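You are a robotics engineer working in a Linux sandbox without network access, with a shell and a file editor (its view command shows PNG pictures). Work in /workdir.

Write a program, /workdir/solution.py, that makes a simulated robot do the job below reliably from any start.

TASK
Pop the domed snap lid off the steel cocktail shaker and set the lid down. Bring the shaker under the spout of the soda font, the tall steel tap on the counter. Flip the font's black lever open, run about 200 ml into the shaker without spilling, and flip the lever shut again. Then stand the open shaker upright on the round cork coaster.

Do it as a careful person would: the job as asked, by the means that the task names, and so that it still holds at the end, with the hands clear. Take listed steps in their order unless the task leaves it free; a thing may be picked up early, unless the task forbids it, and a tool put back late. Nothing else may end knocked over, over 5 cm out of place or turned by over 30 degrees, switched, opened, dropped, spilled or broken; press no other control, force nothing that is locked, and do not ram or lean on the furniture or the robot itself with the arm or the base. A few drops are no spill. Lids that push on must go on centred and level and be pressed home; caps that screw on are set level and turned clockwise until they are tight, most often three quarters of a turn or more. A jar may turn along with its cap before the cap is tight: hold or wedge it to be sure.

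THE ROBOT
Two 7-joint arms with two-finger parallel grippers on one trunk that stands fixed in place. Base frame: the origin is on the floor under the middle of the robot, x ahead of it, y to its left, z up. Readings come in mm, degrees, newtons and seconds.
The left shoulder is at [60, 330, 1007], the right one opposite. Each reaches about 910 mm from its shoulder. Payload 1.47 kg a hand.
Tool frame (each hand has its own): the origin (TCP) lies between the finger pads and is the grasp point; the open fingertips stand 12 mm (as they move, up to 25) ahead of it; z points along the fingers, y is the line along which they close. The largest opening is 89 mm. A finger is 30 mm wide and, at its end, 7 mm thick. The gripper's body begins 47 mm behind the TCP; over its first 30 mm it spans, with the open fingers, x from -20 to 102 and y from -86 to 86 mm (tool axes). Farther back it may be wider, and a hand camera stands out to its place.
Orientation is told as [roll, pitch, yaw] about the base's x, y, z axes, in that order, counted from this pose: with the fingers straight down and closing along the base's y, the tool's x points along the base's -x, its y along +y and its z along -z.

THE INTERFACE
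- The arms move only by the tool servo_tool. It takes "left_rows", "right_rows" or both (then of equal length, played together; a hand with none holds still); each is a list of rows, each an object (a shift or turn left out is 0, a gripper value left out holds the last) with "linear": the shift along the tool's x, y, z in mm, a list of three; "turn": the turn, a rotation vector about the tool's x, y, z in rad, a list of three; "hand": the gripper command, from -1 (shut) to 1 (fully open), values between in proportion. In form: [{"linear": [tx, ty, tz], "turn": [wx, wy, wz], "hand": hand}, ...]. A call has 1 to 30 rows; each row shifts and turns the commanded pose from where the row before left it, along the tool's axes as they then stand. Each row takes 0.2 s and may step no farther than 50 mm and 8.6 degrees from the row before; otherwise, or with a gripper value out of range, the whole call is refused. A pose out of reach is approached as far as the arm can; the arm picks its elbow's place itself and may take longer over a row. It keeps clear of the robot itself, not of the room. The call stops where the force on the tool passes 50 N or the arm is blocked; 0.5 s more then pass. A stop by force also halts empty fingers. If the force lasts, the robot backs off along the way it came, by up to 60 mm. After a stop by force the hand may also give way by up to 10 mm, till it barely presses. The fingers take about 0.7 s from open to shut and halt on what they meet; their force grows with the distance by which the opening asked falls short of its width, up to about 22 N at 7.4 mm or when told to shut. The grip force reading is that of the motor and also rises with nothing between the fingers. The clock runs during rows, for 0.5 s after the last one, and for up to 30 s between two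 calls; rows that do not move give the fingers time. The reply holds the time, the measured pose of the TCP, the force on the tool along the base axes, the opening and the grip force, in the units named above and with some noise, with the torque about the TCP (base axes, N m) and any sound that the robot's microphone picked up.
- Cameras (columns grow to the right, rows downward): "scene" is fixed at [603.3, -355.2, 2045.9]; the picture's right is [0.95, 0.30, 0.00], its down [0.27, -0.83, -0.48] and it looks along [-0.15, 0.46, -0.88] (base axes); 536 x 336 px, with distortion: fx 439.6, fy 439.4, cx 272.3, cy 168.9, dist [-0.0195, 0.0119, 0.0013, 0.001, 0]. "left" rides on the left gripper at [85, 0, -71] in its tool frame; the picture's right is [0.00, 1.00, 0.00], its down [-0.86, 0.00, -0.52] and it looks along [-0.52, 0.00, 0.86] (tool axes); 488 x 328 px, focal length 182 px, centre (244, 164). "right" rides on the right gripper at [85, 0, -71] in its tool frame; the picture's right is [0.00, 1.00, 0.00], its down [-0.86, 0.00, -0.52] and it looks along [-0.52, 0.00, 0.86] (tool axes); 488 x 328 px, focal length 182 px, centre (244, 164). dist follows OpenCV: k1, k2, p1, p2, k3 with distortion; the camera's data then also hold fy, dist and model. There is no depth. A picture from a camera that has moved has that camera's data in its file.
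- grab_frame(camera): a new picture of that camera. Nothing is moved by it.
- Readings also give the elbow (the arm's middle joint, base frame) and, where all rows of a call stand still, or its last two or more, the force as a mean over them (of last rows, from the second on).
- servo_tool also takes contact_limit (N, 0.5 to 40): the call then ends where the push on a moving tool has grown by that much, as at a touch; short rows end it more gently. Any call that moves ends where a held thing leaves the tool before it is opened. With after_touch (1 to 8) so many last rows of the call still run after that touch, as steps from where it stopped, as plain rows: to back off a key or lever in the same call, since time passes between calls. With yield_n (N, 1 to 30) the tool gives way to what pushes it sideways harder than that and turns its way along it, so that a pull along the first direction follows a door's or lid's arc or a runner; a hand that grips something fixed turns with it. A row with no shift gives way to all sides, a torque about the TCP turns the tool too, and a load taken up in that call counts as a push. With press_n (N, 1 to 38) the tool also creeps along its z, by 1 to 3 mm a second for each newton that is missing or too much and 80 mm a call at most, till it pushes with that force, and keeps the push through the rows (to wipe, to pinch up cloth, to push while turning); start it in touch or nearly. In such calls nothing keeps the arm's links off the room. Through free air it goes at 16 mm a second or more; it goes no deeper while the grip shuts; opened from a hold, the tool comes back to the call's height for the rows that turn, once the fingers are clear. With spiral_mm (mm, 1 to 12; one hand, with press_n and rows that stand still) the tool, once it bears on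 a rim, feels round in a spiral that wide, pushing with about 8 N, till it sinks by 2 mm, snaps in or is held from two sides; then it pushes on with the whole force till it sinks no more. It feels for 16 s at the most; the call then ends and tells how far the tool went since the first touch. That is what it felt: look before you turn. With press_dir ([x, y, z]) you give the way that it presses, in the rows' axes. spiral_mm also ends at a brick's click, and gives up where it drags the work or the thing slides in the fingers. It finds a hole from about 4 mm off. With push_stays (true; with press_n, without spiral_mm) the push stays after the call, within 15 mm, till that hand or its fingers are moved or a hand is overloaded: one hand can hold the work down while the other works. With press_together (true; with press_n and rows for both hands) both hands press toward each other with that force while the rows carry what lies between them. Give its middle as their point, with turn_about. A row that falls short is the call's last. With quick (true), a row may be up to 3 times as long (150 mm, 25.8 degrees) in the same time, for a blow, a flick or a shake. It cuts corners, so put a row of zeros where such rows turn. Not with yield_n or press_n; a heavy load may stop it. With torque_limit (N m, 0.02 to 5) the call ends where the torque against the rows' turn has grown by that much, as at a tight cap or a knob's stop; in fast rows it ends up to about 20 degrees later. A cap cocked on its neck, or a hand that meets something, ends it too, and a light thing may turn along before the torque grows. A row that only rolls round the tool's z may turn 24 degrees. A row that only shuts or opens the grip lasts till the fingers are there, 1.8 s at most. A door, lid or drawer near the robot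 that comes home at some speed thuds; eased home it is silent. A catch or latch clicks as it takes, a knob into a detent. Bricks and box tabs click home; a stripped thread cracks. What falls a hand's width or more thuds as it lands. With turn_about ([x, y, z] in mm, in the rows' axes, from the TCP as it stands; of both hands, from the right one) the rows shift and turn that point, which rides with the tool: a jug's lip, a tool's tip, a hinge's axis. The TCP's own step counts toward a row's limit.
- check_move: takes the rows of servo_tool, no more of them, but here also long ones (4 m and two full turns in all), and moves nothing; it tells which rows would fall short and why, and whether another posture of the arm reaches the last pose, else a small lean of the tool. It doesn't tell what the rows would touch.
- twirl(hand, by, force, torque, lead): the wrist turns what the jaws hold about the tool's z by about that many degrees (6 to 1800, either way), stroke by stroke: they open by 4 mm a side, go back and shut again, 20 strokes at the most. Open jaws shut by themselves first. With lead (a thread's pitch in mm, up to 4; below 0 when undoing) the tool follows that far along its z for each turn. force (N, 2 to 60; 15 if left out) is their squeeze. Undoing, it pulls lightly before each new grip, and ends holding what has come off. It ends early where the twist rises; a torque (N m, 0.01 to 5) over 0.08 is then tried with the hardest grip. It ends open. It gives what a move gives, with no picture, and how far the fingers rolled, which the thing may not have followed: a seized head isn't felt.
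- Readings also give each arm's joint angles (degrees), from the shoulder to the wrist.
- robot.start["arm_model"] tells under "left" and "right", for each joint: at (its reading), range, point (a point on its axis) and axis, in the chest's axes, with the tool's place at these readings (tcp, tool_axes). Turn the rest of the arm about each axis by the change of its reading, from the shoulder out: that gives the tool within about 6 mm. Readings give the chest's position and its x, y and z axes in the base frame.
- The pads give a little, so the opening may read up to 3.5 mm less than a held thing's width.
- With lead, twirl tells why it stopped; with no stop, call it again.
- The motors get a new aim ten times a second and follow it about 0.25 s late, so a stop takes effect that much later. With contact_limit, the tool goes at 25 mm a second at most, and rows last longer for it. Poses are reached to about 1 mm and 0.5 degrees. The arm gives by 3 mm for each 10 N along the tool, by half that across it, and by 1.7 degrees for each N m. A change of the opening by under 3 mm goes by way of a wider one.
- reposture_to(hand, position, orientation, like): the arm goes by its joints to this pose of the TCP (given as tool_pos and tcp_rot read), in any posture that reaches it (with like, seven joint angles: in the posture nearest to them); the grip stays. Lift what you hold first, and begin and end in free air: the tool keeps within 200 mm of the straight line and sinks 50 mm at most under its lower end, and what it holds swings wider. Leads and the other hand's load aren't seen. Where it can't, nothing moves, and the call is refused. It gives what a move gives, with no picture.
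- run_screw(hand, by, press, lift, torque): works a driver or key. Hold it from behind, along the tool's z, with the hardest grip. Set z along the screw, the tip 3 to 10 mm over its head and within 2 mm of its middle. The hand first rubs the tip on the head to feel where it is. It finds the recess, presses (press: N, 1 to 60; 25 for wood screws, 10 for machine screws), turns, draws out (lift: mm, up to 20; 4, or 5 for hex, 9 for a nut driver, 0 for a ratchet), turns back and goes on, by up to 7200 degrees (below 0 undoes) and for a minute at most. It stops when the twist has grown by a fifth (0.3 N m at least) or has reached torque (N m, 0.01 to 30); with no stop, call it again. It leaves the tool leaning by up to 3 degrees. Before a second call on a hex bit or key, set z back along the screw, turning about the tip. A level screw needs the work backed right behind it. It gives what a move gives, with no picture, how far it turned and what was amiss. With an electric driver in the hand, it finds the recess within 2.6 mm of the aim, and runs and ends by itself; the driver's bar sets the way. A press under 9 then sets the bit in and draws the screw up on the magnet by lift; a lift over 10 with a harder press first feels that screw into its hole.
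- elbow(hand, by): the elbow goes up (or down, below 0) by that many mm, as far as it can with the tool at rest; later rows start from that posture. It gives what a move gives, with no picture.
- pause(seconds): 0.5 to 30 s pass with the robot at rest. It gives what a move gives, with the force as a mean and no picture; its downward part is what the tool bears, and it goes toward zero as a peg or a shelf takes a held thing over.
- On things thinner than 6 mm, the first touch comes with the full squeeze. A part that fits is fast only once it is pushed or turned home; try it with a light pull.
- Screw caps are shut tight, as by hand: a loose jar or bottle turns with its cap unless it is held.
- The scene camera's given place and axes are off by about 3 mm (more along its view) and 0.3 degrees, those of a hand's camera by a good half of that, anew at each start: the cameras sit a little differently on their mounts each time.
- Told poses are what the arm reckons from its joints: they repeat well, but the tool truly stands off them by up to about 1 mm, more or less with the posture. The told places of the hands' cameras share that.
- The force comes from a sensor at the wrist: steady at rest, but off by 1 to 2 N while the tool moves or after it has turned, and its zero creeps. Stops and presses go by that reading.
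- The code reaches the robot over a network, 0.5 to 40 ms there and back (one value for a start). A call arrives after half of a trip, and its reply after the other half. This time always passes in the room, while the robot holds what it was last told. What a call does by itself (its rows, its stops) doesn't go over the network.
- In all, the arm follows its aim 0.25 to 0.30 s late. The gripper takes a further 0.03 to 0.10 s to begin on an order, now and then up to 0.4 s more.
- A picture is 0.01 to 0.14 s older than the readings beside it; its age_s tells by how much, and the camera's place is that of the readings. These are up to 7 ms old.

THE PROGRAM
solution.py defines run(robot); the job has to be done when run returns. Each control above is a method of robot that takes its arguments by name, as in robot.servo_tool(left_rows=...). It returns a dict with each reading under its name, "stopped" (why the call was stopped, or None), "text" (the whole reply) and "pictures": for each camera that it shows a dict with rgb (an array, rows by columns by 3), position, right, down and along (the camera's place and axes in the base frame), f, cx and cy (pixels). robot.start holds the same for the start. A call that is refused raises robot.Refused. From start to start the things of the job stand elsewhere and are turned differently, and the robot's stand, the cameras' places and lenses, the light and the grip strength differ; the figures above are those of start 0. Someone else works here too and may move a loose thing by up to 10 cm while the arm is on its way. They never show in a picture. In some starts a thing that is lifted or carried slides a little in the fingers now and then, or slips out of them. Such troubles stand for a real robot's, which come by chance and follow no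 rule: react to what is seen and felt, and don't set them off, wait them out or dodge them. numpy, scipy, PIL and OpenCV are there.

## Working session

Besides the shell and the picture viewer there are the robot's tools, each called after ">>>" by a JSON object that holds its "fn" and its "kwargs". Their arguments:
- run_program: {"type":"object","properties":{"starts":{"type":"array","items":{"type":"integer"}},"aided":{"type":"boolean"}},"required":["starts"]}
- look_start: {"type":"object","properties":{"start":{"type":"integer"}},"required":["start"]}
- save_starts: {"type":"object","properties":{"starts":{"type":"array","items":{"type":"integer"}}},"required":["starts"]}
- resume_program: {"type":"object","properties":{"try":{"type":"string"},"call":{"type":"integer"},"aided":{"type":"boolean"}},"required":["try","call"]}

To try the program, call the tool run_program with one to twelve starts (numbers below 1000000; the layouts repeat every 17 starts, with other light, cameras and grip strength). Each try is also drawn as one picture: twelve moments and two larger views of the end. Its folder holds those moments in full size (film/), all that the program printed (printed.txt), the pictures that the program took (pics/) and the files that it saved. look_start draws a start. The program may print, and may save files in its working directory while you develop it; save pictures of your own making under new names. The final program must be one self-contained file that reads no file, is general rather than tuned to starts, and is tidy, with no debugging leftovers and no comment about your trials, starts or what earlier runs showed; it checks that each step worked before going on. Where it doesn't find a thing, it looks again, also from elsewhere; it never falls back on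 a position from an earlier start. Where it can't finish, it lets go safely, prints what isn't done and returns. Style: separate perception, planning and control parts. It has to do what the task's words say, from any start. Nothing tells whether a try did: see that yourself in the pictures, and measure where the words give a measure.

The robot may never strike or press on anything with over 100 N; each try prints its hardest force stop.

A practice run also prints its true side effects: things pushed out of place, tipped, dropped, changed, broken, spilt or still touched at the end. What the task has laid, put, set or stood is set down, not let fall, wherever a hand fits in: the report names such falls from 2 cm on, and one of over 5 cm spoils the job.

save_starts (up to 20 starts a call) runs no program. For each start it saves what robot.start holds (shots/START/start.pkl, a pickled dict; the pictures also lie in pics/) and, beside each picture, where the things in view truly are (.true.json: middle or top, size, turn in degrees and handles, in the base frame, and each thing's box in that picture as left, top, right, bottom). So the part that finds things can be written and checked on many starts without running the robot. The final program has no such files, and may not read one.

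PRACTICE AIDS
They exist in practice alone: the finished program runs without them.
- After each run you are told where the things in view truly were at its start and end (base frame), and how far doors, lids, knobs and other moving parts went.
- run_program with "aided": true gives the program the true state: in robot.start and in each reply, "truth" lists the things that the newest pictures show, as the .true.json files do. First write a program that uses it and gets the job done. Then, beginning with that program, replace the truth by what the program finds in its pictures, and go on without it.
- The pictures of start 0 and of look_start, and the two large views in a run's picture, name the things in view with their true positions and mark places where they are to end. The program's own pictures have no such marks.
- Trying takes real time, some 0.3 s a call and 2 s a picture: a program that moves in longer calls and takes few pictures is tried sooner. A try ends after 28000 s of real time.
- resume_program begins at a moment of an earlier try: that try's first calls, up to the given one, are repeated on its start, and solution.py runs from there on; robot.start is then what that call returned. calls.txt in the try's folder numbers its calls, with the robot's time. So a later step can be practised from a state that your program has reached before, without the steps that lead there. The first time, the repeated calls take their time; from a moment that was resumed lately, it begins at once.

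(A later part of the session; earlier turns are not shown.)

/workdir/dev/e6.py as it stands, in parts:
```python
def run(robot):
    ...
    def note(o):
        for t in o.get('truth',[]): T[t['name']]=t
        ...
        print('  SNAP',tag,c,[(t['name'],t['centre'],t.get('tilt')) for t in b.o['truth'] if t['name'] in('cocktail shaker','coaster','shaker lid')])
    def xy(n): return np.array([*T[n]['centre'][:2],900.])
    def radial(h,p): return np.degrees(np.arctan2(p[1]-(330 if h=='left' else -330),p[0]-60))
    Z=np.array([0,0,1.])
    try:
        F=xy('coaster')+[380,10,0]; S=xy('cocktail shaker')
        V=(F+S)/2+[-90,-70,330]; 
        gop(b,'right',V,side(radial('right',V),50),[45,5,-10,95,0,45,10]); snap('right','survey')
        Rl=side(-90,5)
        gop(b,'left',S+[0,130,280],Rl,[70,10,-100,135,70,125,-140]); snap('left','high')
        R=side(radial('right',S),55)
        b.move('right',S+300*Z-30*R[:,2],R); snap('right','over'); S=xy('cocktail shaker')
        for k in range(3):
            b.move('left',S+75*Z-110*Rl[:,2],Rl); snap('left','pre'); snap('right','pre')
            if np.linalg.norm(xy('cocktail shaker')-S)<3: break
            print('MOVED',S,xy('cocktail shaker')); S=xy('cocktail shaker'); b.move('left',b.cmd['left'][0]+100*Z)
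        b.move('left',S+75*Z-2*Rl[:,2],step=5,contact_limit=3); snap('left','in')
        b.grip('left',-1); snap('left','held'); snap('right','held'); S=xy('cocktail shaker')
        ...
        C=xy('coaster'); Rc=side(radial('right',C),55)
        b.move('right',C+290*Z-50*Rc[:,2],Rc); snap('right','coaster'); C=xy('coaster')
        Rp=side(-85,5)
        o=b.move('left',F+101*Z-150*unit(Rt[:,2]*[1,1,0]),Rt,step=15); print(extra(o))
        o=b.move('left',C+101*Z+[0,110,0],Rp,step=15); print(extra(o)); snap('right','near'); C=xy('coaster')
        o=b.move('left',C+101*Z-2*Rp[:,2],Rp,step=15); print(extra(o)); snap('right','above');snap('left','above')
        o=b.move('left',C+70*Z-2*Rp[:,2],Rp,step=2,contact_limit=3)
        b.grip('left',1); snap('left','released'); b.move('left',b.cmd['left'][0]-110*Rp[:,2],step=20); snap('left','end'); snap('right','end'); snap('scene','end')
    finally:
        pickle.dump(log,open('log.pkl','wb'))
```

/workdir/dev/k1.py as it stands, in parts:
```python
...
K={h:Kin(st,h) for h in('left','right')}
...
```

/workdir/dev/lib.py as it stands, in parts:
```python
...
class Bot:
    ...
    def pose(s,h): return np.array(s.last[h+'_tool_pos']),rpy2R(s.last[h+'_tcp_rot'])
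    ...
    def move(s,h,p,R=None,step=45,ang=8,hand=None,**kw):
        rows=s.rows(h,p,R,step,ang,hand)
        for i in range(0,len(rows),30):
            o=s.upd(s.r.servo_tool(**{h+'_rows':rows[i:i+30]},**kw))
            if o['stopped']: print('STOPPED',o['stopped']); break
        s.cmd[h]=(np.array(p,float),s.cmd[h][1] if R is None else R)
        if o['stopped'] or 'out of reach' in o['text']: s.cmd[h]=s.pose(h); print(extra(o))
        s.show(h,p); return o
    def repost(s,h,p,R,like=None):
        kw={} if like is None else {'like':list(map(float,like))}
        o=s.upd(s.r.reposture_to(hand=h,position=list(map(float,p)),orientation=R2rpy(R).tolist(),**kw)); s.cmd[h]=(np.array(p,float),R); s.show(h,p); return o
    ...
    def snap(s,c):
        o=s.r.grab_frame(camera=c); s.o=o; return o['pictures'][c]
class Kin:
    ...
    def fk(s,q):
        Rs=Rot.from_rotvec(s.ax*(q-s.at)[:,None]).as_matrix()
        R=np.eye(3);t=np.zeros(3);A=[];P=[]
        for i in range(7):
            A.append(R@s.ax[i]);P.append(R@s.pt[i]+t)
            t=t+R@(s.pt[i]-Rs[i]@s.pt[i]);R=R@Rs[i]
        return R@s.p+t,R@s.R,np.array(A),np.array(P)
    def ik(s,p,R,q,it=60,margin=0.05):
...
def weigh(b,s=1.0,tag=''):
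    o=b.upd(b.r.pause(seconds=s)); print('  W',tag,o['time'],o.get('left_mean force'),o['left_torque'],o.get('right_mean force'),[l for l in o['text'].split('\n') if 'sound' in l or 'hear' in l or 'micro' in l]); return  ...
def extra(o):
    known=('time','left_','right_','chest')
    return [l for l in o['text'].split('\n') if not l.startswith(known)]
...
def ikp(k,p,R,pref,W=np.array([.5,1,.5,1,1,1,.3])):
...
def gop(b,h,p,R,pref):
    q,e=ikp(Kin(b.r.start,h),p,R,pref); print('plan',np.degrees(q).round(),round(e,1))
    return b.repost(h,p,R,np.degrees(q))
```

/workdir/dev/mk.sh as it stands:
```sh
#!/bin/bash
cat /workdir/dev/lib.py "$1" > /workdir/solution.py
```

View /workdir/runs/009_start4/film.png

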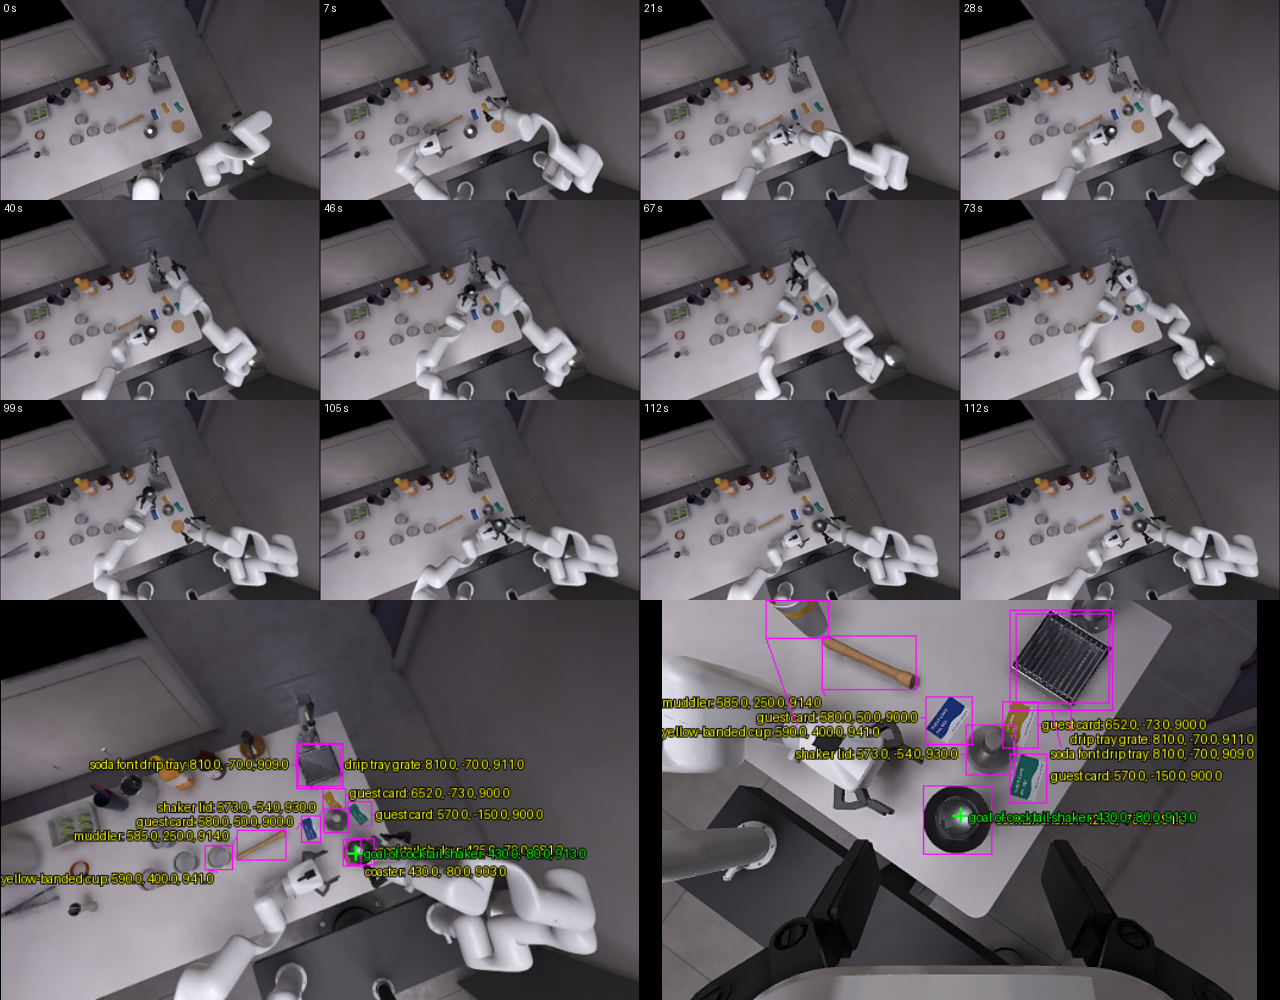

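```bash
cd /workdir/dev; cat > k3.py <<'E'
from k1 import *
import re,glob,sys
def seqs(f):
    last={}
    for l in open(f):
        m=re.match(r't [\d.]+ (\w+) pos (\[.*?\]) rot (\[.*?\]).* q (\[.*?\])',l)
        if l.startswith('plan'): plan=True; continue
        if m:
            h=m.group(1); q=np.array(eval(m.group(4)))
            if h in last and not plan and np.abs(q-last[h]).max()>3: yield h,last[h],q
            last[h]=q; plan=False
def sim(k,q0,q1,W=np.ones(7)):
    q=np.radians(q0); p0,Ra=k.fk(q)[:2]; p,R=k.fk(np.radians(q1))[:2]; rv=Rot.from_matrix(Ra.T@R).as_rotvec(); n=25
    for i in range(1,n+1):
        q,e=k.ik(p0+(p-p0)*i/n,Ra@Rot.from_rotvec(rv*i/n).as_matrix(),q,margin=0)
    return np.degrees(q)
if __name__=='__main__':
  for f in ['../runs/009_start3/printed.txt','../runs/009_start4/printed.txt']:
    for h,a,b in seqs(f):
        if h=='left':
            k=K[h]; s=sim(k,a,b); print(h,a,'->',b,'sim',s,'elb',k.fk(np.radians(b))[3][3],k.fk(np.radians(s))[3][3])
E
python3 k3.py
```

```text
[ 619.  -50. 1199.]
left [  83.   24. -135.  127.   72.  142. -130.] -> [  78.   -2. -114.  143.   56.  105. -149.] sim [  81.   -2. -117.  143.   57.  105. -149.] elb [ 100.  371. 1299.] [ 101.  369. 1299.]
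left [  78.   -2. -114.  143.   56.  105. -149.] -> [  93.   17. -112.  152.   78.  110. -152.] sim [  92.   18. -111.  152.   79.  111. -152.] elb [ 105.  260. 1293.] [ 107.  255. 1291.]
left [  93.   17. -112.  152.   78.  110. -152.] -> [  97.   24. -118.  152.   80.  117. -148.] sim [  97.   24. -119.  152.   80.  117. -148.] elb [  94.  228. 1284.] [  94.  229. 1285.]
left [  97.   24. -118.  152.   80.  117. -148.] -> [  86.   31.  -77.  131.  143.   69. -132.] sim [  86.   32.  -77.  131.  143.   70. -132.] elb [ 122.  173. 1252.] [ 122.  170. 1250.]
left [  86.   31.  -77.  131.  143.   69. -132.] -> [  73.   47.  -63.  105.  151.   60. -122.] sim [  73.   47.  -63.  105.  151.   60. -122.] elb [ 171.  122. 1189.] [ 171.  122. 1189.]
left [  73.   47.  -63.  105.  151.   60. -122.] -> [  88.   27.  -80.  134.  141.   70. -134.] sim [  89.   28.  -80.  134.  141.   70. -134.] elb [ 116.  189. 1263.] [ 115.  186. 1261.]
left [  88.   27.  -80.  134.  141.   70. -134.] -> [ 130.   41. -129.  167.  106.  110. -136.] sim [ 130.   40. -130.  167.  106.  110. -136.] elb [ -15.  176. 1250.] [ -15.  179. 1252.]
left [ 130.   41. -129.  167.  106.  110. -136.] -> [ 144.   42. -116.  162.  130.   95. -129.] sim [ 144.   42. -116.  162.  130.   95. -129.] elb [ -56.  187. 1241.] [ -56.  186. 1240.]
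left [ 144.   42. -116.  162.  130.   95. -129.] -> [ 140.   39. -111.  162.  131.   95. -133.] sim [ 140.   39. -111.  161.  130.   95. -133.] elb [ -39.  184. 1247.] [ -38.  185. 1248.]
left [ 140.   39. -111.  162.  131.   95. -133.] -> [ 129.   42. -128.  169.  107.  112. -137.] sim [ 129.   42. -128.  169.  107.  112. -137.] elb [ -18.  170. 1246.] [ -18.  170. 1246.]
left [  79.   15. -113.  118.   82.  125. -121.] -> [  95.  -26. -111.  132.   57.   80. -136.] sim [  95.  -26. -111.  132.   57.   81. -136.] elb [ 121.  470. 1262.] [ 121.  469. 1263.]
left [  95.  -26. -111.  132.   57.   80. -136.] -> [ 105.  -26. -105.  137.   70.   67. -140.] sim [ 105.  -25. -105.  137.   70.   68. -140.] elb [ 144.  452. 1265.] [ 144.  450. 1266.]
left [ 104.  -26. -105.  137.   70.   67. -140.] -> [  98.  -22.  -98.  137.   72.   70. -137.] sim [  98.  -21.  -99.  137.   72.   71. -137.] elb [ 127.  437. 1276.] [ 127.  434. 1277.]
left [  98.  -22.  -98.  137.   72.   70. -137.] -> [ 153.  -44. -122.   97.  129.   22. -171.] sim [ 153.  -44. -122.   97.  129.   22. -171.] elb [ 279.  390. 1199.] [ 279.  390. 1199.]
left [ 153.  -44. -122.   97.  129.   22. -171.] -> [ 175.  -73. -105.   57.   87.   -2. -154.] sim [ 175.  -71. -109.   57.   91.   -1. -155.] elb [ 347.  304. 1080.] [ 346.  305. 1086.]
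left [ 175.  -73. -105.   57.   87.   -2. -154.] -> [ 148.  -42. -119.  101.  128.   23. -171.] sim [ 146.  -46. -114.  100.  128.   20. -175.] elb [ 268.  405. 1206.] [ 274.  417. 1194.]
left [ 148.  -42. -119.  101.  128.   23. -171.] -> [ 100.  -32.  -81.  144.   87.   46. -144.] sim [ 100.  -33.  -81.  144.   87.   45. -144.] elb [ 137.  469. 1259.] [ 137.  470. 1258.]
left [ 100.  -32.  -81.  144.   87.   46. -144.] -> [ 130.  -30.  -94.  134.  105.   39. -153.] sim [ 130.  -30.  -94.  134.  105.   39. -153.] elb [ 196.  409. 1260.] [ 195.  408. 1260.]
left [ 130.  -30.  -94.  134.  105.   39. -153.] -> [ 137.  -33. -101.  134.  106.   39. -158.] sim [ 137.  -33. -101.  134.  106.   39. -158.] elb [ 217.  408. 1247.] [ 218.  408. 1247.]
left [ 137.  -33. -101.  134.  106.   39. -158.] -> [ 102.  -30.  -84.  146.   90.   48. -148.] sim [ 102.  -30.  -84.  146.   89.   48. -148.] elb [ 140.  457. 1264.] [ 141.  459. 1263.]
```

```bash
cd /workdir; cat >> dev/lib.py <<'E'
def follow(k,q,p,R,n=12):
    p0,Ra=k.fk(q)[:2]; rv=Rot.from_matrix(Ra.T@R).as_rotvec()
    for i in range(1,n+1): q,e=k.ik(p0+(p-p0)*i/n,Ra@Rot.from_rotvec(rv*i/n).as_matrix(),q,margin=0)
    return q
E
python3 - <<'E'
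s=open('/workdir/dev/e6.py').read()
s=s.replace("""        gop(b,'left',S+[0,130,280],Rl,[70,10,-100,135,70,125,-140]); snap""","""        k=Kin(robot.start,'left'); q,_=ikp(k,S+75*Z,Rl,[75,28,-90,145,95,110,-145]); q=follow(k,q,S+75*Z-110*Rl[:,2],Rl); q=follow(k,q,S+[0,130,260],Rl); print('plan',np.degrees(q).round())
        b.repost('left',S+[0,130,260],Rl,np.degrees(q)); snap""")
s=s.replace("    def xy(n)","""    mv=b.move; prev={}
    def move(h,*a,**k):
        o=mv(h,*a,**k); note(o)
        for n in('cocktail shaker','coaster','shaker lid'):
            p,R=b.pose('left' if n[0:4]=='cock' else 'right'); t=T[n]; c=np.array(t['centre']); rel=R.T@(c-p)
            if n in prev and np.linalg.norm(c-prev[n][0])>3 and np.linalg.norm(rel-prev[n][1])>2.5: print('EVENT',o['time'],h,n,prev[n][0],c,'rel',prev[n][1].round(),rel.round(),'tilt',t.get('tilt'),o['stopped'],[l for l in extra(o) if 'heard' in l])
            prev[n]=(c,rel)
        if o['stopped'] and 'left the tool' in o['stopped']:
            print('EVENT LOST',h,o['time'],b.pose(h)[0]); weigh(b,1); snap('left','lost'); snap('right','lost'); snap('scene','lost'); print('EVENT',T['cocktail shaker'],T['shaker lid'])
            if h=='left': raise SystemExit
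        return o
    b.move=move
    def xy(n)""")
s=s.replace("    finally:","    except SystemExit: pass\n    finally:")
open('/workdir/dev/e6.py','w').write(s)
s=open('/workdir/dev/lib.py').read()
s=s.replace("""        rows=s.rows(h,p,R,step,ang,hand)
""","""        if np.linalg.norm(s.cmd[h][0]-s.pose(h)[0])>1.8 and 'contact_limit' not in kw: s.cmd[h]=s.pose(h)
        rows=s.rows(h,p,R,step,ang,hand)+[{}]
""")
open('/workdir/dev/lib.py','w').write(s)
E
dev/mk.sh dev/e6.py
```

```text
(no output)
```

>>> {"fn": "run_program", "kwargs": {"starts": [1,2,5,7,8,9,10,11,12,13,14,15], "aided": true}}

```text
start 1: the program ran to its end; ended at 114 s after 68 calls; force stops 0; side effects: none; picture: runs/010_start1/film.png
truly, at the start (base frame, mm): cocktail shaker middle [360.0, 120.0, 975.0], turned -90.0 degrees; coaster middle [330.0, -80.0, 903.0], turned -90.0 degrees; shaker lid middle [360.0, 120.0, 1069.0], turned -90.0 degrees; yellow-banded cup middle [490.0, 400.0, 941.0], turned -90.0 degrees; muddler middle [485.0, 250.0, 914.0], turned -82.0 degrees; green-banded cup middle [515.0, 520.0, 941.0], turned -90.0 degrees; guest card middle [470.0, -150.0, 900.0], turned 17.0 degrees; lid middle [840.0, 330.0, 1118.0], turned -98.0 degrees; blue-banded cup middle [630.0, 580.0, 941.0], turned -90.0 degrees; syrup pump middle [811.0, 150.0, 1115.0], slid to -0.0 (shut 0.0, open 20.0); guest card middle [480.0, 50.0, 900.0], turned -1.0 degrees; lid middle [840.0, 460.0, 1129.0], turned -85.0 degrees; red-banded cup middle [500.0, 650.0, 941.0], turned -90.0 degrees
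truly, at the end (base frame, mm): cocktail shaker middle [331.0, -81.0, 981.0], turned -85.0 degrees; coaster middle [330.0, -80.0, 903.0], turned -90.0 degrees; guest card middle [480.0, 50.0, 900.0], turned -1.0 degrees; guest card middle [500.0, -50.0, 900.0], turned 8.0 degrees; guest card middle [470.0, -150.0, 900.0], turned 17.0 degrees; muddler middle [485.0, 250.0, 914.0], turned -82.0 degrees; shaker lid middle [585.0, -158.0, 929.0], turned -128.0 degrees; drip tray grate middle [710.0, -70.0, 911.0], turned -90.0 degrees; yellow-banded cup middle [490.0, 400.0, 941.0], turned -90.0 degrees; soda font drip tray middle [710.0, -70.0, 909.0], turned -90.0 degrees
truly, parts that move: syrup pump slides from 0 (shut) to 20 (open) mm: -0 at the start, -0 to -0 on the way, -0 at the end; soda font lever turns from 0 (shut) to 40 (open) degrees: 0 at the start, 0 to 38.7 on the way, -0 at the end
t joints allow a turn about the tool's z of: [90.0, -320.0]"]
t 105.0 left pos [331.6, 30.0, 1001.6] rot [-2.7, 85.0, 92.8] F [-0.1, 0.2, -3.8] T [-0.01, 0.02, 0.0] w 77.0 27.5 q [136.1, 45.8, -121.6, 166.1, 120.3, 106.0, -129.9] err 1.7
["left joints allow a turn about the tool's z of: [80.0, -310.0]"]
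  SNAP near right [('cocktail shaker', [331.0, 28.0, 1001.0], 0), ('coaster', [330.0, -80.0, 903.0], 0), ('shaker lid', [585.0, -158.0, 929.0], 0)]
t 107.5 left pos [331.0, -78.4, 1001.5] rot [-1.3, 85.1, 94.0] F [0.0, 0.4, -3.7] T [0.02, 0.02, -0.01] w 77.0 28.1 q [143.3, 43.8, -106.7, 156.2, 138.6, 89.7, -125.7] err 1.3
["left joints allow a turn about the tool's z of: [80.0, -310.0]"]
  SNAP above right [('cocktail shaker', [331.0, -80.0, 1001.0], 0), ('coaster', [330.0, -80.0, 903.0], 0), ('shaker lid', [585.0, -158.0, 929.0], 0)]
  SNAP above left [('cocktail shaker', [331.0, -80.0, 1001.0], 0), ('coaster', [330.0, -80.0, 903.0], 0), ('shaker lid', [585.0, -158.0, 929.0], 0)]
STOPPED stopped in row 13 (left hand): the force on the tool changed by as much as was asked; the commanded pose now lies on the row's line, as far along as the tool got
["left joints allow a turn about the tool's z of: [80.0, -320.0]", "stopped in row 13 (left hand): the force on the tool changed by as much as was asked; the commanded pose now lies on the row's line, as far along as the tool got"]
t 110.7 left pos [331.4, -78.6, 981.7] rot [-0.5, 85.1, 94.7] F [0.1, -0.3, -3.0] T [0.02, 0.02, -0.02] w 77.0 28.2 q [139.7, 41.9, -101.8, 156.4, 140.2, 90.7, -129.1] err 11.6
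t 111.7 left pos [331.4, -78.6, 981.8] rot [-0.5, 85.1, 94.7] F [0.0, -0.1, 0.0] T [-0.01, 0.0, 0.0] w 88.8 0.1 q [139.6, 41.9, -101.8, 156.4, 140.2, 90.7, -129.1] 
  SNAP released left [('cocktail shaker', [331.0, -81.0, 981.0], 0), ('coaster', [330.0, -80.0, 903.0], 0), ('shaker lid', [585.0, -158.0, 929.0], 0)]
t 113.6 left pos [321.9, 30.1, 990.8] rot [-0.8, 85.1, 94.5] F [0.0, -0.3, 0.0] T [0.0, 0.0, 0.0] w 88.8 0.0 q [135.7, 47.4, -119.3, 168.1, 122.4, 107.8, -130.4] err 0.7
  SNAP end left [('cocktail shaker', [331.0, -81.0, 981.0], 0), ('coaster', [330.0, -80.0, 903.0], 0), ('shaker lid', [585.0, -158.0, 929.0], 0)]
  SNAP end right [('cocktail shaker', [331.0, -81.0, 981.0], 0), ('coaster', [330.0, -80.0, 903.0], 0), ('shaker lid', [585.0, -158.0, 929.0], 0)]
  SNAP end scene [('cocktail shaker', [331.0, -81.0, 981.0], 0), ('coaster', [330.0, -80.0, 903.0], 0), ('shaker lid', [585.0, -158.0, 929.0], 0)]

start 2: the program ran to its end; ended at 113 s after 68 calls; force stops 0; side effects: none; picture: runs/010_start2/film.png
truly, at the start (base frame, mm): cocktail shaker middle [360.0, 70.0, 975.0], turned -90.0 degrees; coaster middle [330.0, -130.0, 903.0], turned -90.0 degrees; shaker lid middle [360.0, 70.0, 1069.0], turned -90.0 degrees; yellow-banded cup middle [490.0, 350.0, 941.0], turned -90.0 degrees; green-banded cup middle [515.0, 470.0, 941.0], turned -90.0 degrees; muddler middle [485.0, 200.0, 914.0], turned -82.0 degrees; red-banded cup middle [500.0, 600.0, 941.0], turned -90.0 degrees
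truly, at the end (base frame, mm): cocktail shaker middle [331.0, -130.0, 981.0], turned -85.0 degrees; coaster middle [330.0, -130.0, 903.0], turned -90.0 degrees; guest card middle [480.0, 0.0, 900.0], turned -1.0 degrees; guest card middle [500.0, -100.0, 900.0], turned 8.0 degrees; guest card middle [470.0, -200.0, 900.0], turned 17.0 degrees; muddler middle [485.0, 200.0, 914.0], turned -82.0 degrees; shaker lid middle [583.0, -207.0, 929.0], turned -129.0 degrees; yellow-banded cup middle [490.0, 350.0, 941.0], turned -90.0 degrees; drip tray grate middle [710.0, -120.0, 911.0], turned -90.0 degrees; soda font drip tray middle [710.0, -120.0, 909.0], turned -90.0 degrees
truly, parts that move: soda font lever turns from 0 (shut) to 40 (open) degrees: 0 at the start, 0 to 38.6 on the way, 0 at the end; syrup pump slides from 0 (shut) to 20 (open) mm: -0 at the start, -0 to -0 on the way, -0 at the end
rn about the tool's z of: [90.0, -320.0]"]
t 104.8 left pos [329.5, -19.1, 1001.8] rot [-0.9, 84.6, 94.1] F [0.0, 0.2, -3.7] T [0.03, -0.01, 0.0] w 76.8 27.9 q [143.6, 42.9, -117.4, 162.4, 127.8, 96.1, -128.3] err 1.3
["left joints allow a turn about the tool's z of: [80.0, -310.0]"]
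  SNAP near right [('cocktail shaker', [330.0, -22.0, 1002.0], 0), ('coaster', [330.0, -130.0, 903.0], 0), ('shaker lid', [583.0, -207.0, 929.0], 0)]
t 107.2 left pos [329.1, -126.7, 1001.4] rot [-0.8, 84.6, 94.2] F [0.0, -0.1, -3.9] T [0.0, -0.01, 0.0] w 76.8 28.0 q [142.8, 39.8, -100.2, 149.2, 142.0, 81.3, -126.7] err 1.5
["left joints allow a turn about the tool's z of: [80.0, -320.0]"]
  SNAP above right [('cocktail shaker', [330.0, -129.0, 1001.0], 0), ('coaster', [330.0, -130.0, 903.0], 0), ('shaker lid', [583.0, -207.0, 929.0], 0)]
  SNAP above left [('cocktail shaker', [330.0, -129.0, 1001.0], 0), ('coaster', [330.0, -130.0, 903.0], 0), ('shaker lid', [583.0, -207.0, 929.0], 0)]
STOPPED stopped in row 13 (left hand): the force on the tool changed by as much as was asked; the commanded pose now lies on the row's line, as far along as the tool got
["left joints allow a turn about the tool's z of: [80.0, -320.0]", "stopped in row 13 (left hand): the force on the tool changed by as much as was asked; the commanded pose now lies on the row's line, as far along as the tool got"]
t 110.4 left pos [329.8, -127.6, 981.4] rot [-0.2, 84.6, 94.8] F [-0.4, -0.1, -2.9] T [0.01, 0.03, 0.02] w 76.8 27.8 q [138.7, 38.9, -95.1, 149.3, 143.7, 82.6, -129.6] err 11.2
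t 111.3 left pos [329.8, -127.6, 981.5] rot [-0.1, 84.6, 94.8] F [-0.1, 0.0, 0.0] T [0.01, 0.0, 0.02] w 88.7 0.0 q [138.7, 38.9, -95.1, 149.3, 143.7, 82.6, -129.6] 
  SNAP released left [('cocktail shaker', [331.0, -130.0, 981.0], 0), ('coaster', [330.0, -130.0, 903.0], 0), ('shaker lid', [583.0, -207.0, 929.0], 0)]
t 113.3 left pos [320.2, -18.3, 991.1] rot [-0.2, 84.6, 94.8] F [0.1, 0.2, -0.1] T [-0.02, -0.01, -0.02] w 88.7 0.1 q [143.9, 44.3, -115.6, 164.4, 130.1, 97.2, -128.9] err 0.2
  SNAP end left [('cocktail shaker', [331.0, -130.0, 981.0], 0), ('coaster', [330.0, -130.0, 903.0], 0), ('shaker lid', [583.0, -207.0, 929.0], 0)]
  SNAP end right [('cocktail shaker', [331.0, -130.0, 981.0], 0), ('coaster', [330.0, -130.0, 903.0], 0), ('shaker lid', [583.0, -207.0, 929.0], 0)]
  SNAP end scene [('cocktail shaker', [331.0, -130.0, 981.0], 0), ('coaster', [330.0, -130.0, 903.0], 0), ('shaker lid', [583.0, -207.0, 929.0], 0)]

start 5: the program ran to its end; ended at 114 s after 68 calls; force stops 0; side effects: font pan was pushed out of place; picture: runs/010_start5/film.png
truly, at the start (base frame, mm): cocktail shaker middle [360.0, 70.0, 975.0], turned -90.0 degrees; coaster middle [330.0, -130.0, 903.0], turned -90.0 degrees; yellow-banded cup middle [490.0, 350.0, 941.0], turned -90.0 degrees; shaker lid middle [360.0, 70.0, 1069.0], turned -90.0 degrees; green-banded cup middle [515.0, 470.0, 941.0], turned -90.0 degrees; muddler middle [485.0, 200.0, 914.0], turned -82.0 degrees; red-banded cup middle [500.0, 600.0, 941.0], turned -90.0 degrees; blue-banded cup middle [630.0, 530.0, 941.0], turned -90.0 degrees; lid middle [840.0, 280.0, 1118.0], turned -98.0 degrees; lid middle [840.0, 410.0, 1129.0], turned -85.0 degrees
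truly, at the end (base frame, mm): cocktail shaker middle [329.0, -131.0, 981.0], turned -85.0 degrees; coaster middle [330.0, -130.0, 903.0], turned -90.0 degrees; guest card middle [480.0, 0.0, 900.0], turned -1.0 degrees; guest card middle [500.0, -100.0, 900.0], turned 8.0 degrees; guest card middle [470.0, -200.0, 900.0], turned 17.0 degrees; muddler middle [485.0, 200.0, 914.0], turned -82.0 degrees; shaker lid middle [584.0, -207.0, 929.0], turned -130.0 degrees; yellow-banded cup middle [490.0, 350.0, 941.0], turned -90.0 degrees
truly, parts that move: soda font lever turns from 0 (shut) to 40 (open) degrees: 0 at the start, 0 to 38.7 on the way, 0 at the end; syrup pump slides from 0 (shut) to 20 (open) mm: -0 at the start, -0 to -0 on the way, -0 at the end
low a turn about the tool's z of: [90.0, -320.0]"]
t 106.6 left pos [329.9, -19.8, 1001.9] rot [4.6, 85.0, 99.3] F [-0.2, 0.1, -4.6] T [-0.11, -0.01, 0.01] w 78.9 25.2 q [143.3, 42.0, -117.3, 162.1, 127.6, 96.1, -128.6] err 0.9
["left joints allow a turn about the tool's z of: [80.0, -310.0]"]
  SNAP near right [('cocktail shaker', [330.0, -23.0, 987.0], 1), ('coaster', [330.0, -130.0, 903.0], 0), ('shaker lid', [584.0, -207.0, 929.0], 0)]
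t 109.0 left pos [329.8, -127.7, 1002.3] rot [5.1, 85.0, 99.9] F [-0.6, -0.1, -4.3] T [-0.06, -0.02, 0.08] w 78.9 25.1 q [142.4, 39.1, -99.9, 149.0, 141.8, 81.4, -126.8] err 1.2
["left joints allow a turn about the tool's z of: [80.0, -320.0]"]
  SNAP above right [('cocktail shaker', [330.0, -131.0, 987.0], 1), ('coaster', [330.0, -130.0, 903.0], 0), ('shaker lid', [584.0, -207.0, 929.0], 0)]
  SNAP above left [('cocktail shaker', [330.0, -131.0, 987.0], 1), ('coaster', [330.0, -130.0, 903.0], 0), ('shaker lid', [584.0, -207.0, 929.0], 0)]
STOPPED stopped in row 5 (left hand): the force on the tool changed by as much as was asked; the commanded pose now lies on the row's line, as far along as the tool got
["left joints allow a turn about the tool's z of: [80.0, -320.0]", "stopped in row 5 (left hand): the force on the tool changed by as much as was asked; the commanded pose now lies on the row's line, as far along as the tool got"]
t 110.7 left pos [329.7, -127.8, 996.6] rot [4.6, 84.9, 99.4] F [0.0, 0.1, -2.4] T [0.11, -0.01, 0.0] w 78.9 24.9 q [141.4, 38.8, -98.6, 149.1, 142.3, 81.7, -127.6] err 26.4
t 111.6 left pos [329.7, -127.8, 996.6] rot [4.7, 85.0, 99.5] F [0.5, 0.1, 0.0] T [0.0, 0.01, -0.07] w 88.7 0.0 q [141.3, 38.8, -98.6, 149.1, 142.3, 81.8, -127.6] 
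  SNAP released left [('cocktail shaker', [329.0, -131.0, 981.0], 0), ('coaster', [330.0, -130.0, 903.0], 0), ('shaker lid', [584.0, -207.0, 929.0], 0)]
t 113.6 left pos [319.6, -19.3, 1006.5] rot [4.1, 84.9, 98.9] F [0.3, 0.2, 0.2] T [0.03, 0.01, -0.05] w 88.7 0.1 q [147.0, 44.8, -119.7, 164.0, 128.5, 95.9, -126.5] err 0.9
  SNAP end left [('cocktail shaker', [329.0, -131.0, 981.0], 0), ('coaster', [330.0, -130.0, 903.0], 0), ('shaker lid', [584.0, -207.0, 929.0], 0)]
  SNAP end right [('cocktail shaker', [329.0, -131.0, 981.0], 0), ('coaster', [330.0, -130.0, 903.0], 0), ('shaker lid', [584.0, -207.0, 929.0], 0)]
  SNAP end scene [('cocktail shaker', [329.0, -131.0, 981.0], 0), ('coaster', [330.0, -130.0, 903.0], 0), ('shaker lid', [584.0, -207.0, 929.0], 0)]

start 7: the program ran to its end; ended at 119 s after 68 calls; force stops 0; side effects: none; picture: runs/010_start7/film.png
truly, at the start (base frame, mm): cocktail shaker middle [360.0, 20.0, 975.0], turned -90.0 degrees; coaster middle [330.0, -180.0, 903.0], turned -90.0 degrees; yellow-banded cup middle [490.0, 300.0, 941.0], turned -90.0 degrees; shaker lid middle [360.0, 20.0, 1069.0], turned -90.0 degrees; green-banded cup middle [515.0, 420.0, 941.0], turned -90.0 degrees; muddler middle [485.0, 150.0, 914.0], turned -82.0 degrees; red-banded cup middle [500.0, 550.0, 941.0], turned -90.0 degrees; blue-banded cup middle [630.0, 480.0, 941.0], turned -90.0 degrees
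truly, at the end (base frame, mm): cocktail shaker middle [329.0, -180.0, 981.0], turned -85.0 degrees; coaster middle [330.0, -180.0, 903.0], turned -90.0 degrees; guest card middle [480.0, -50.0, 900.0], turned -1.0 degrees; guest card middle [500.0, -150.0, 900.0], turned 8.0 degrees; guest card middle [470.0, -250.0, 900.0], turned 17.0 degrees; muddler middle [485.0, 150.0, 914.0], turned -82.0 degrees; shaker lid middle [584.0, -257.0, 929.0], turned -128.0 degrees; drip tray grate middle [710.0, -170.0, 911.0], turned -90.0 degrees; yellow-banded cup middle [490.0, 300.0, 941.0], turned -90.0 degrees; soda font drip tray middle [710.0, -170.0, 909.0], turned -90.0 degrees
truly, parts that move: soda font lever turns from 0 (shut) to 40 (open) degrees: 0 at the start, 0 to 39.3 on the way, 0 at the end; syrup pump slides from 0 (shut) to 20 (open) mm: -0 at the start, -0 to -0 on the way, -0 at the end
 left cocktail shaker [630. -46. 999.] [ 330.  -69. 1005.] rel [-1.  1.  2.] [ 3.  1. -2.] tilt 3 None []
["left joints allow a turn about the tool's z of: [90.0, -310.0]"]
  SNAP near right [('cocktail shaker', [330.0, -69.0, 1005.0], 3), ('coaster', [330.0, -180.0, 903.0], 0), ('shaker lid', [584.0, -257.0, 929.0], 0)]
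t 112.0 left pos [330.4, -178.9, 1002.2] rot [4.0, 84.8, 98.9] F [0.2, -0.1, -3.9] T [-0.01, 0.0, -0.02] w 76.0 27.2 q [137.7, 37.3, -90.7, 140.7, 145.6, 74.3, -127.3] err 1.5
["left joints allow a turn about the tool's z of: [80.0, -320.0]"]
  SNAP above right [('cocktail shaker', [329.0, -177.0, 1005.0], 2), ('coaster', [330.0, -180.0, 903.0], 0), ('shaker lid', [584.0, -257.0, 929.0], 0)]
  SNAP above left [('cocktail shaker', [329.0, -177.0, 1005.0], 2), ('coaster', [330.0, -180.0, 903.0], 0), ('shaker lid', [584.0, -257.0, 929.0], 0)]
STOPPED stopped in row 14 (left hand): the force on the tool changed by as much as was asked; the commanded pose now lies on the row's line, as far along as the tool got
["left joints allow a turn about the tool's z of: [70.0, -320.0]", "stopped in row 14 (left hand): the force on the tool changed by as much as was asked; the commanded pose now lies on the row's line, as far along as the tool got"]
t 115.5 left pos [330.3, -179.2, 979.2] rot [3.8, 84.8, 98.8] F [0.0, 0.4, -2.9] T [0.06, 0.01, 0.0] w 76.0 26.8 q [133.5, 38.0, -85.4, 141.0, 147.9, 76.3, -129.7] err 9.1
t 116.5 left pos [330.3, -179.2, 979.4] rot [4.0, 84.8, 99.0] F [-0.2, 0.1, 0.4] T [0.06, 0.0, 0.03] w 88.8 0.0 q [133.5, 37.9, -85.4, 141.0, 147.9, 76.3, -129.6] 
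  SNAP released left [('cocktail shaker', [329.0, -180.0, 981.0], 0), ('coaster', [330.0, -180.0, 903.0], 0), ('shaker lid', [584.0, -257.0, 929.0], 0)]
t 118.5 left pos [320.4, -69.9, 988.6] rot [3.8, 84.8, 98.8] F [-0.1, 0.3, 0.2] T [0.03, 0.01, 0.0] w 88.8 0.1 q [146.4, 39.0, -108.6, 158.3, 136.7, 87.6, -130.0] err 0.4
EVENT 118.5 left cocktail shaker [ 329. -177.  982.] [ 329. -180.  981.] rel [ 3.  1. -3.] [  2.   1. 111.] tilt 0 None []
  SNAP end left [('cocktail shaker', [329.0, -180.0, 981.0], 0), ('coaster', [330.0, -180.0, 903.0], 0), ('shaker lid', [584.0, -257.0, 929.0], 0)]
  SNAP end right [('cocktail shaker', [329.0, -180.0, 981.0], 0), ('coaster', [330.0, -180.0, 903.0], 0), ('shaker lid', [584.0, -257.0, 929.0], 0)]
  SNAP end scene [('cocktail shaker', [329.0, -180.0, 981.0], 0), ('coaster', [330.0, -180.0, 903.0], 0), ('shaker lid', [584.0, -257.0, 929.0], 0)]

start 8: the program ran to its end; ended at 113 s after 72 calls; force stops 0; side effects: font pan was pushed out of place; coaster was pushed out of place; picture: runs/010_start8/film.png
truly, at the start (base frame, mm): cocktail shaker middle [360.0, 170.0, 975.0], turned -90.0 degrees; coaster middle [330.0, -30.0, 903.0], turned -90.0 degrees; shaker lid middle [360.0, 170.0, 1069.0], turned -90.0 degrees; guest card middle [470.0, -100.0, 900.0], turned 17.0 degrees
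truly, at the end (base frame, mm): cocktail shaker middle [324.0, -29.0, 975.0], turned -88.0 degrees; coaster middle [320.0, -112.0, 903.0], turned -91.0 degrees; shaker lid middle [413.0, -23.0, 931.0], turned 9.0 degrees; guest card middle [478.0, 96.0, 900.0], turned 0.0 degrees; guest card middle [500.0, 0.0, 900.0], turned 8.0 degrees; guest card middle [470.0, -100.0, 900.0], turned 17.0 degrees; muddler middle [485.0, 300.0, 914.0], turned -82.0 degrees; yellow-banded cup middle [490.0, 450.0, 941.0], turned -90.0 degrees
truly, parts that move: soda font lever turns from 0 (shut) to 40 (open) degrees: 0 at the start, 0 to 39 on the way, 0 at the end; syrup pump slides from 0 (shut) to 20 (open) mm: -0 at the start, -0 to -0 on the way, -0 at the end
], 7), ('coaster', [325.0, -34.0, 903.0], 0), ('shaker lid', [386.0, 1.0, 931.0], 125)]
t 108.8 left pos [325.1, -32.2, 1000.3] rot [-1.8, 85.1, 93.2] F [0.1, 0.2, -3.7] T [0.03, 0.0, 0.0] w 79.9 24.8 q [142.9, 46.8, -113.1, 162.5, 133.3, 97.4, -125.9] err 0.9
EVENT 108.8 left coaster [325. -34. 903.] [ 320. -110.  903.] rel [-170.   -2.  281.] [-219.   45.  247.] tilt 0 None []
EVENT 108.8 left shaker lid [386.   1. 931.] [413. -23. 931.] rel [-99.  20. 297.] [-99.  56. 297.] tilt 125 None []
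["left joints allow a turn about the tool's z of: [80.0, -310.0]"]
  SNAP above right [('cocktail shaker', [325.0, -37.0, 981.0], 7), ('coaster', [320.0, -110.0, 903.0], 0), ('shaker lid', [413.0, -23.0, 931.0], 125)]
  SNAP above left [('cocktail shaker', [325.0, -37.0, 981.0], 7), ('coaster', [320.0, -110.0, 903.0], 0), ('shaker lid', [413.0, -23.0, 931.0], 125)]
STOPPED stopped in row 4 (left hand): the force on the tool changed by as much as was asked; the commanded pose now lies on the row's line, as far along as the tool got
["left joints allow a turn about the tool's z of: [80.0, -310.0]", "stopped in row 4 (left hand): the force on the tool changed by as much as was asked; the commanded pose now lies on the row's line, as far along as the tool got"]
t 110.2 left pos [325.4, -32.2, 997.5] rot [-1.2, 85.1, 93.8] F [0.0, 0.4, -3.9] T [-0.02, 0.0, -0.02] w 79.9 25.0 q [142.4, 46.5, -112.5, 162.5, 133.5, 97.5, -126.3] err 27.3
t 111.1 left pos [325.4, -31.5, 998.2] rot [-1.9, 85.1, 93.2] F [-0.1, 1.7, 1.6] T [0.02, 0.0, 0.0] w 88.8 0.1 q [142.4, 46.6, -112.7, 162.5, 133.4, 97.6, -126.3] 
  SNAP released left [('cocktail shaker', [324.0, -30.0, 975.0], 1), ('coaster', [320.0, -112.0, 903.0], 0), ('shaker lid', [413.0, -23.0, 931.0], 125)]
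t 113.1 left pos [315.6, 76.9, 1007.9] rot [-1.1, 85.1, 93.9] F [0.1, 0.2, 0.0] T [-0.01, 0.0, -0.02] w 88.8 0.1 q [130.1, 49.7, -129.2, 169.8, 109.4, 115.7, -131.1] err 0.9
EVENT 113.1 left cocktail shaker [325. -38. 978.] [324. -29. 975.] rel [-19.   1.   7.] [-24.   1. 109.] tilt 0 None []
  SNAP end left [('cocktail shaker', [324.0, -29.0, 975.0], 0), ('coaster', [320.0, -112.0, 903.0], 0), ('shaker lid', [413.0, -23.0, 931.0], 125)]
  SNAP end right [('cocktail shaker', [324.0, -29.0, 975.0], 0), ('coaster', [320.0, -112.0, 903.0], 0), ('shaker lid', [413.0, -23.0, 931.0], 125)]
  SNAP end scene [('cocktail shaker', [324.0, -29.0, 975.0], 0), ('coaster', [320.0, -112.0, 903.0], 0), ('shaker lid', [413.0, -23.0, 931.0], 125)]

start 9: the program ran to its end; ended at 114 s after 68 calls; force stops 0; side effects: none; picture: runs/010_start9/film.png
truly, at the start (base frame, mm): cocktail shaker middle [360.0, 70.0, 975.0], turned -90.0 degrees; coaster middle [330.0, -130.0, 903.0], turned -90.0 degrees; yellow-banded cup middle [490.0, 350.0, 941.0], turned -90.0 degrees; shaker lid middle [360.0, 70.0, 1069.0], turned -90.0 degrees; green-banded cup middle [515.0, 470.0, 941.0], turned -90.0 degrees; muddler middle [485.0, 200.0, 914.0], turned -82.0 degrees; guest card middle [470.0, -200.0, 900.0], turned 17.0 degrees; red-banded cup middle [500.0, 600.0, 941.0], turned -90.0 degrees; blue-banded cup middle [630.0, 530.0, 941.0], turned -90.0 degrees; lid middle [840.0, 280.0, 1118.0], turned -98.0 degrees; lid middle [840.0, 410.0, 1129.0], turned -85.0 degrees; guest card middle [500.0, -100.0, 900.0], turned 8.0 degrees
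truly, at the end (base frame, mm): cocktail shaker middle [330.0, -131.0, 981.0], turned -85.0 degrees; coaster middle [330.0, -130.0, 903.0], turned -90.0 degrees; guest card middle [480.0, 0.0, 900.0], turned -1.0 degrees; guest card middle [500.0, -100.0, 900.0], turned 8.0 degrees; guest card middle [470.0, -200.0, 900.0], turned 17.0 degrees; muddler middle [485.0, 200.0, 914.0], turned -82.0 degrees; shaker lid middle [584.0, -208.0, 929.0], turned -129.0 degrees; yellow-banded cup middle [490.0, 350.0, 941.0], turned -90.0 degrees; drip tray grate middle [710.0, -120.0, 911.0], turned -90.0 degrees; soda font drip tray middle [710.0, -120.0, 909.0], turned -90.0 degrees
truly, parts that move: soda font lever turns from 0 (shut) to 40 (open) degrees: 0 at the start, 0 to 38.1 on the way, 0 at the end; syrup pump slides from 0 (shut) to 20 (open) mm: -0 at the start, -0 to -0 on the way, -0 at the end
 turn about the tool's z of: [90.0, -320.0]"]
t 105.2 left pos [330.4, -19.6, 1001.9] rot [5.2, 85.2, 99.8] F [0.0, 0.1, -4.1] T [-0.02, -0.01, 0.01] w 76.7 27.6 q [143.2, 41.4, -117.4, 162.1, 127.4, 96.2, -128.9] err 1.1
["left joints allow a turn about the tool's z of: [80.0, -310.0]"]
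  SNAP near right [('cocktail shaker', [331.0, -22.0, 1002.0], 0), ('coaster', [330.0, -130.0, 903.0], 0), ('shaker lid', [584.0, -208.0, 929.0], 0)]
t 107.6 left pos [329.8, -127.7, 1002.5] rot [4.9, 85.2, 99.6] F [0.1, 0.0, -4.0] T [-0.01, 0.0, -0.02] w 76.7 27.8 q [142.3, 38.5, -99.9, 148.9, 141.7, 81.4, -127.2] err 1.4
["left joints allow a turn about the tool's z of: [80.0, -320.0]"]
  SNAP above right [('cocktail shaker', [330.0, -130.0, 1003.0], 0), ('coaster', [330.0, -130.0, 903.0], 0), ('shaker lid', [584.0, -208.0, 929.0], 0)]
  SNAP above left [('cocktail shaker', [330.0, -130.0, 1003.0], 0), ('coaster', [330.0, -130.0, 903.0], 0), ('shaker lid', [584.0, -208.0, 929.0], 0)]
STOPPED stopped in row 14 (left hand): the force on the tool changed by as much as was asked; the commanded pose now lies on the row's line, as far along as the tool got
["left joints allow a turn about the tool's z of: [80.0, -320.0]", "stopped in row 14 (left hand): the force on the tool changed by as much as was asked; the commanded pose now lies on the row's line, as far along as the tool got"]
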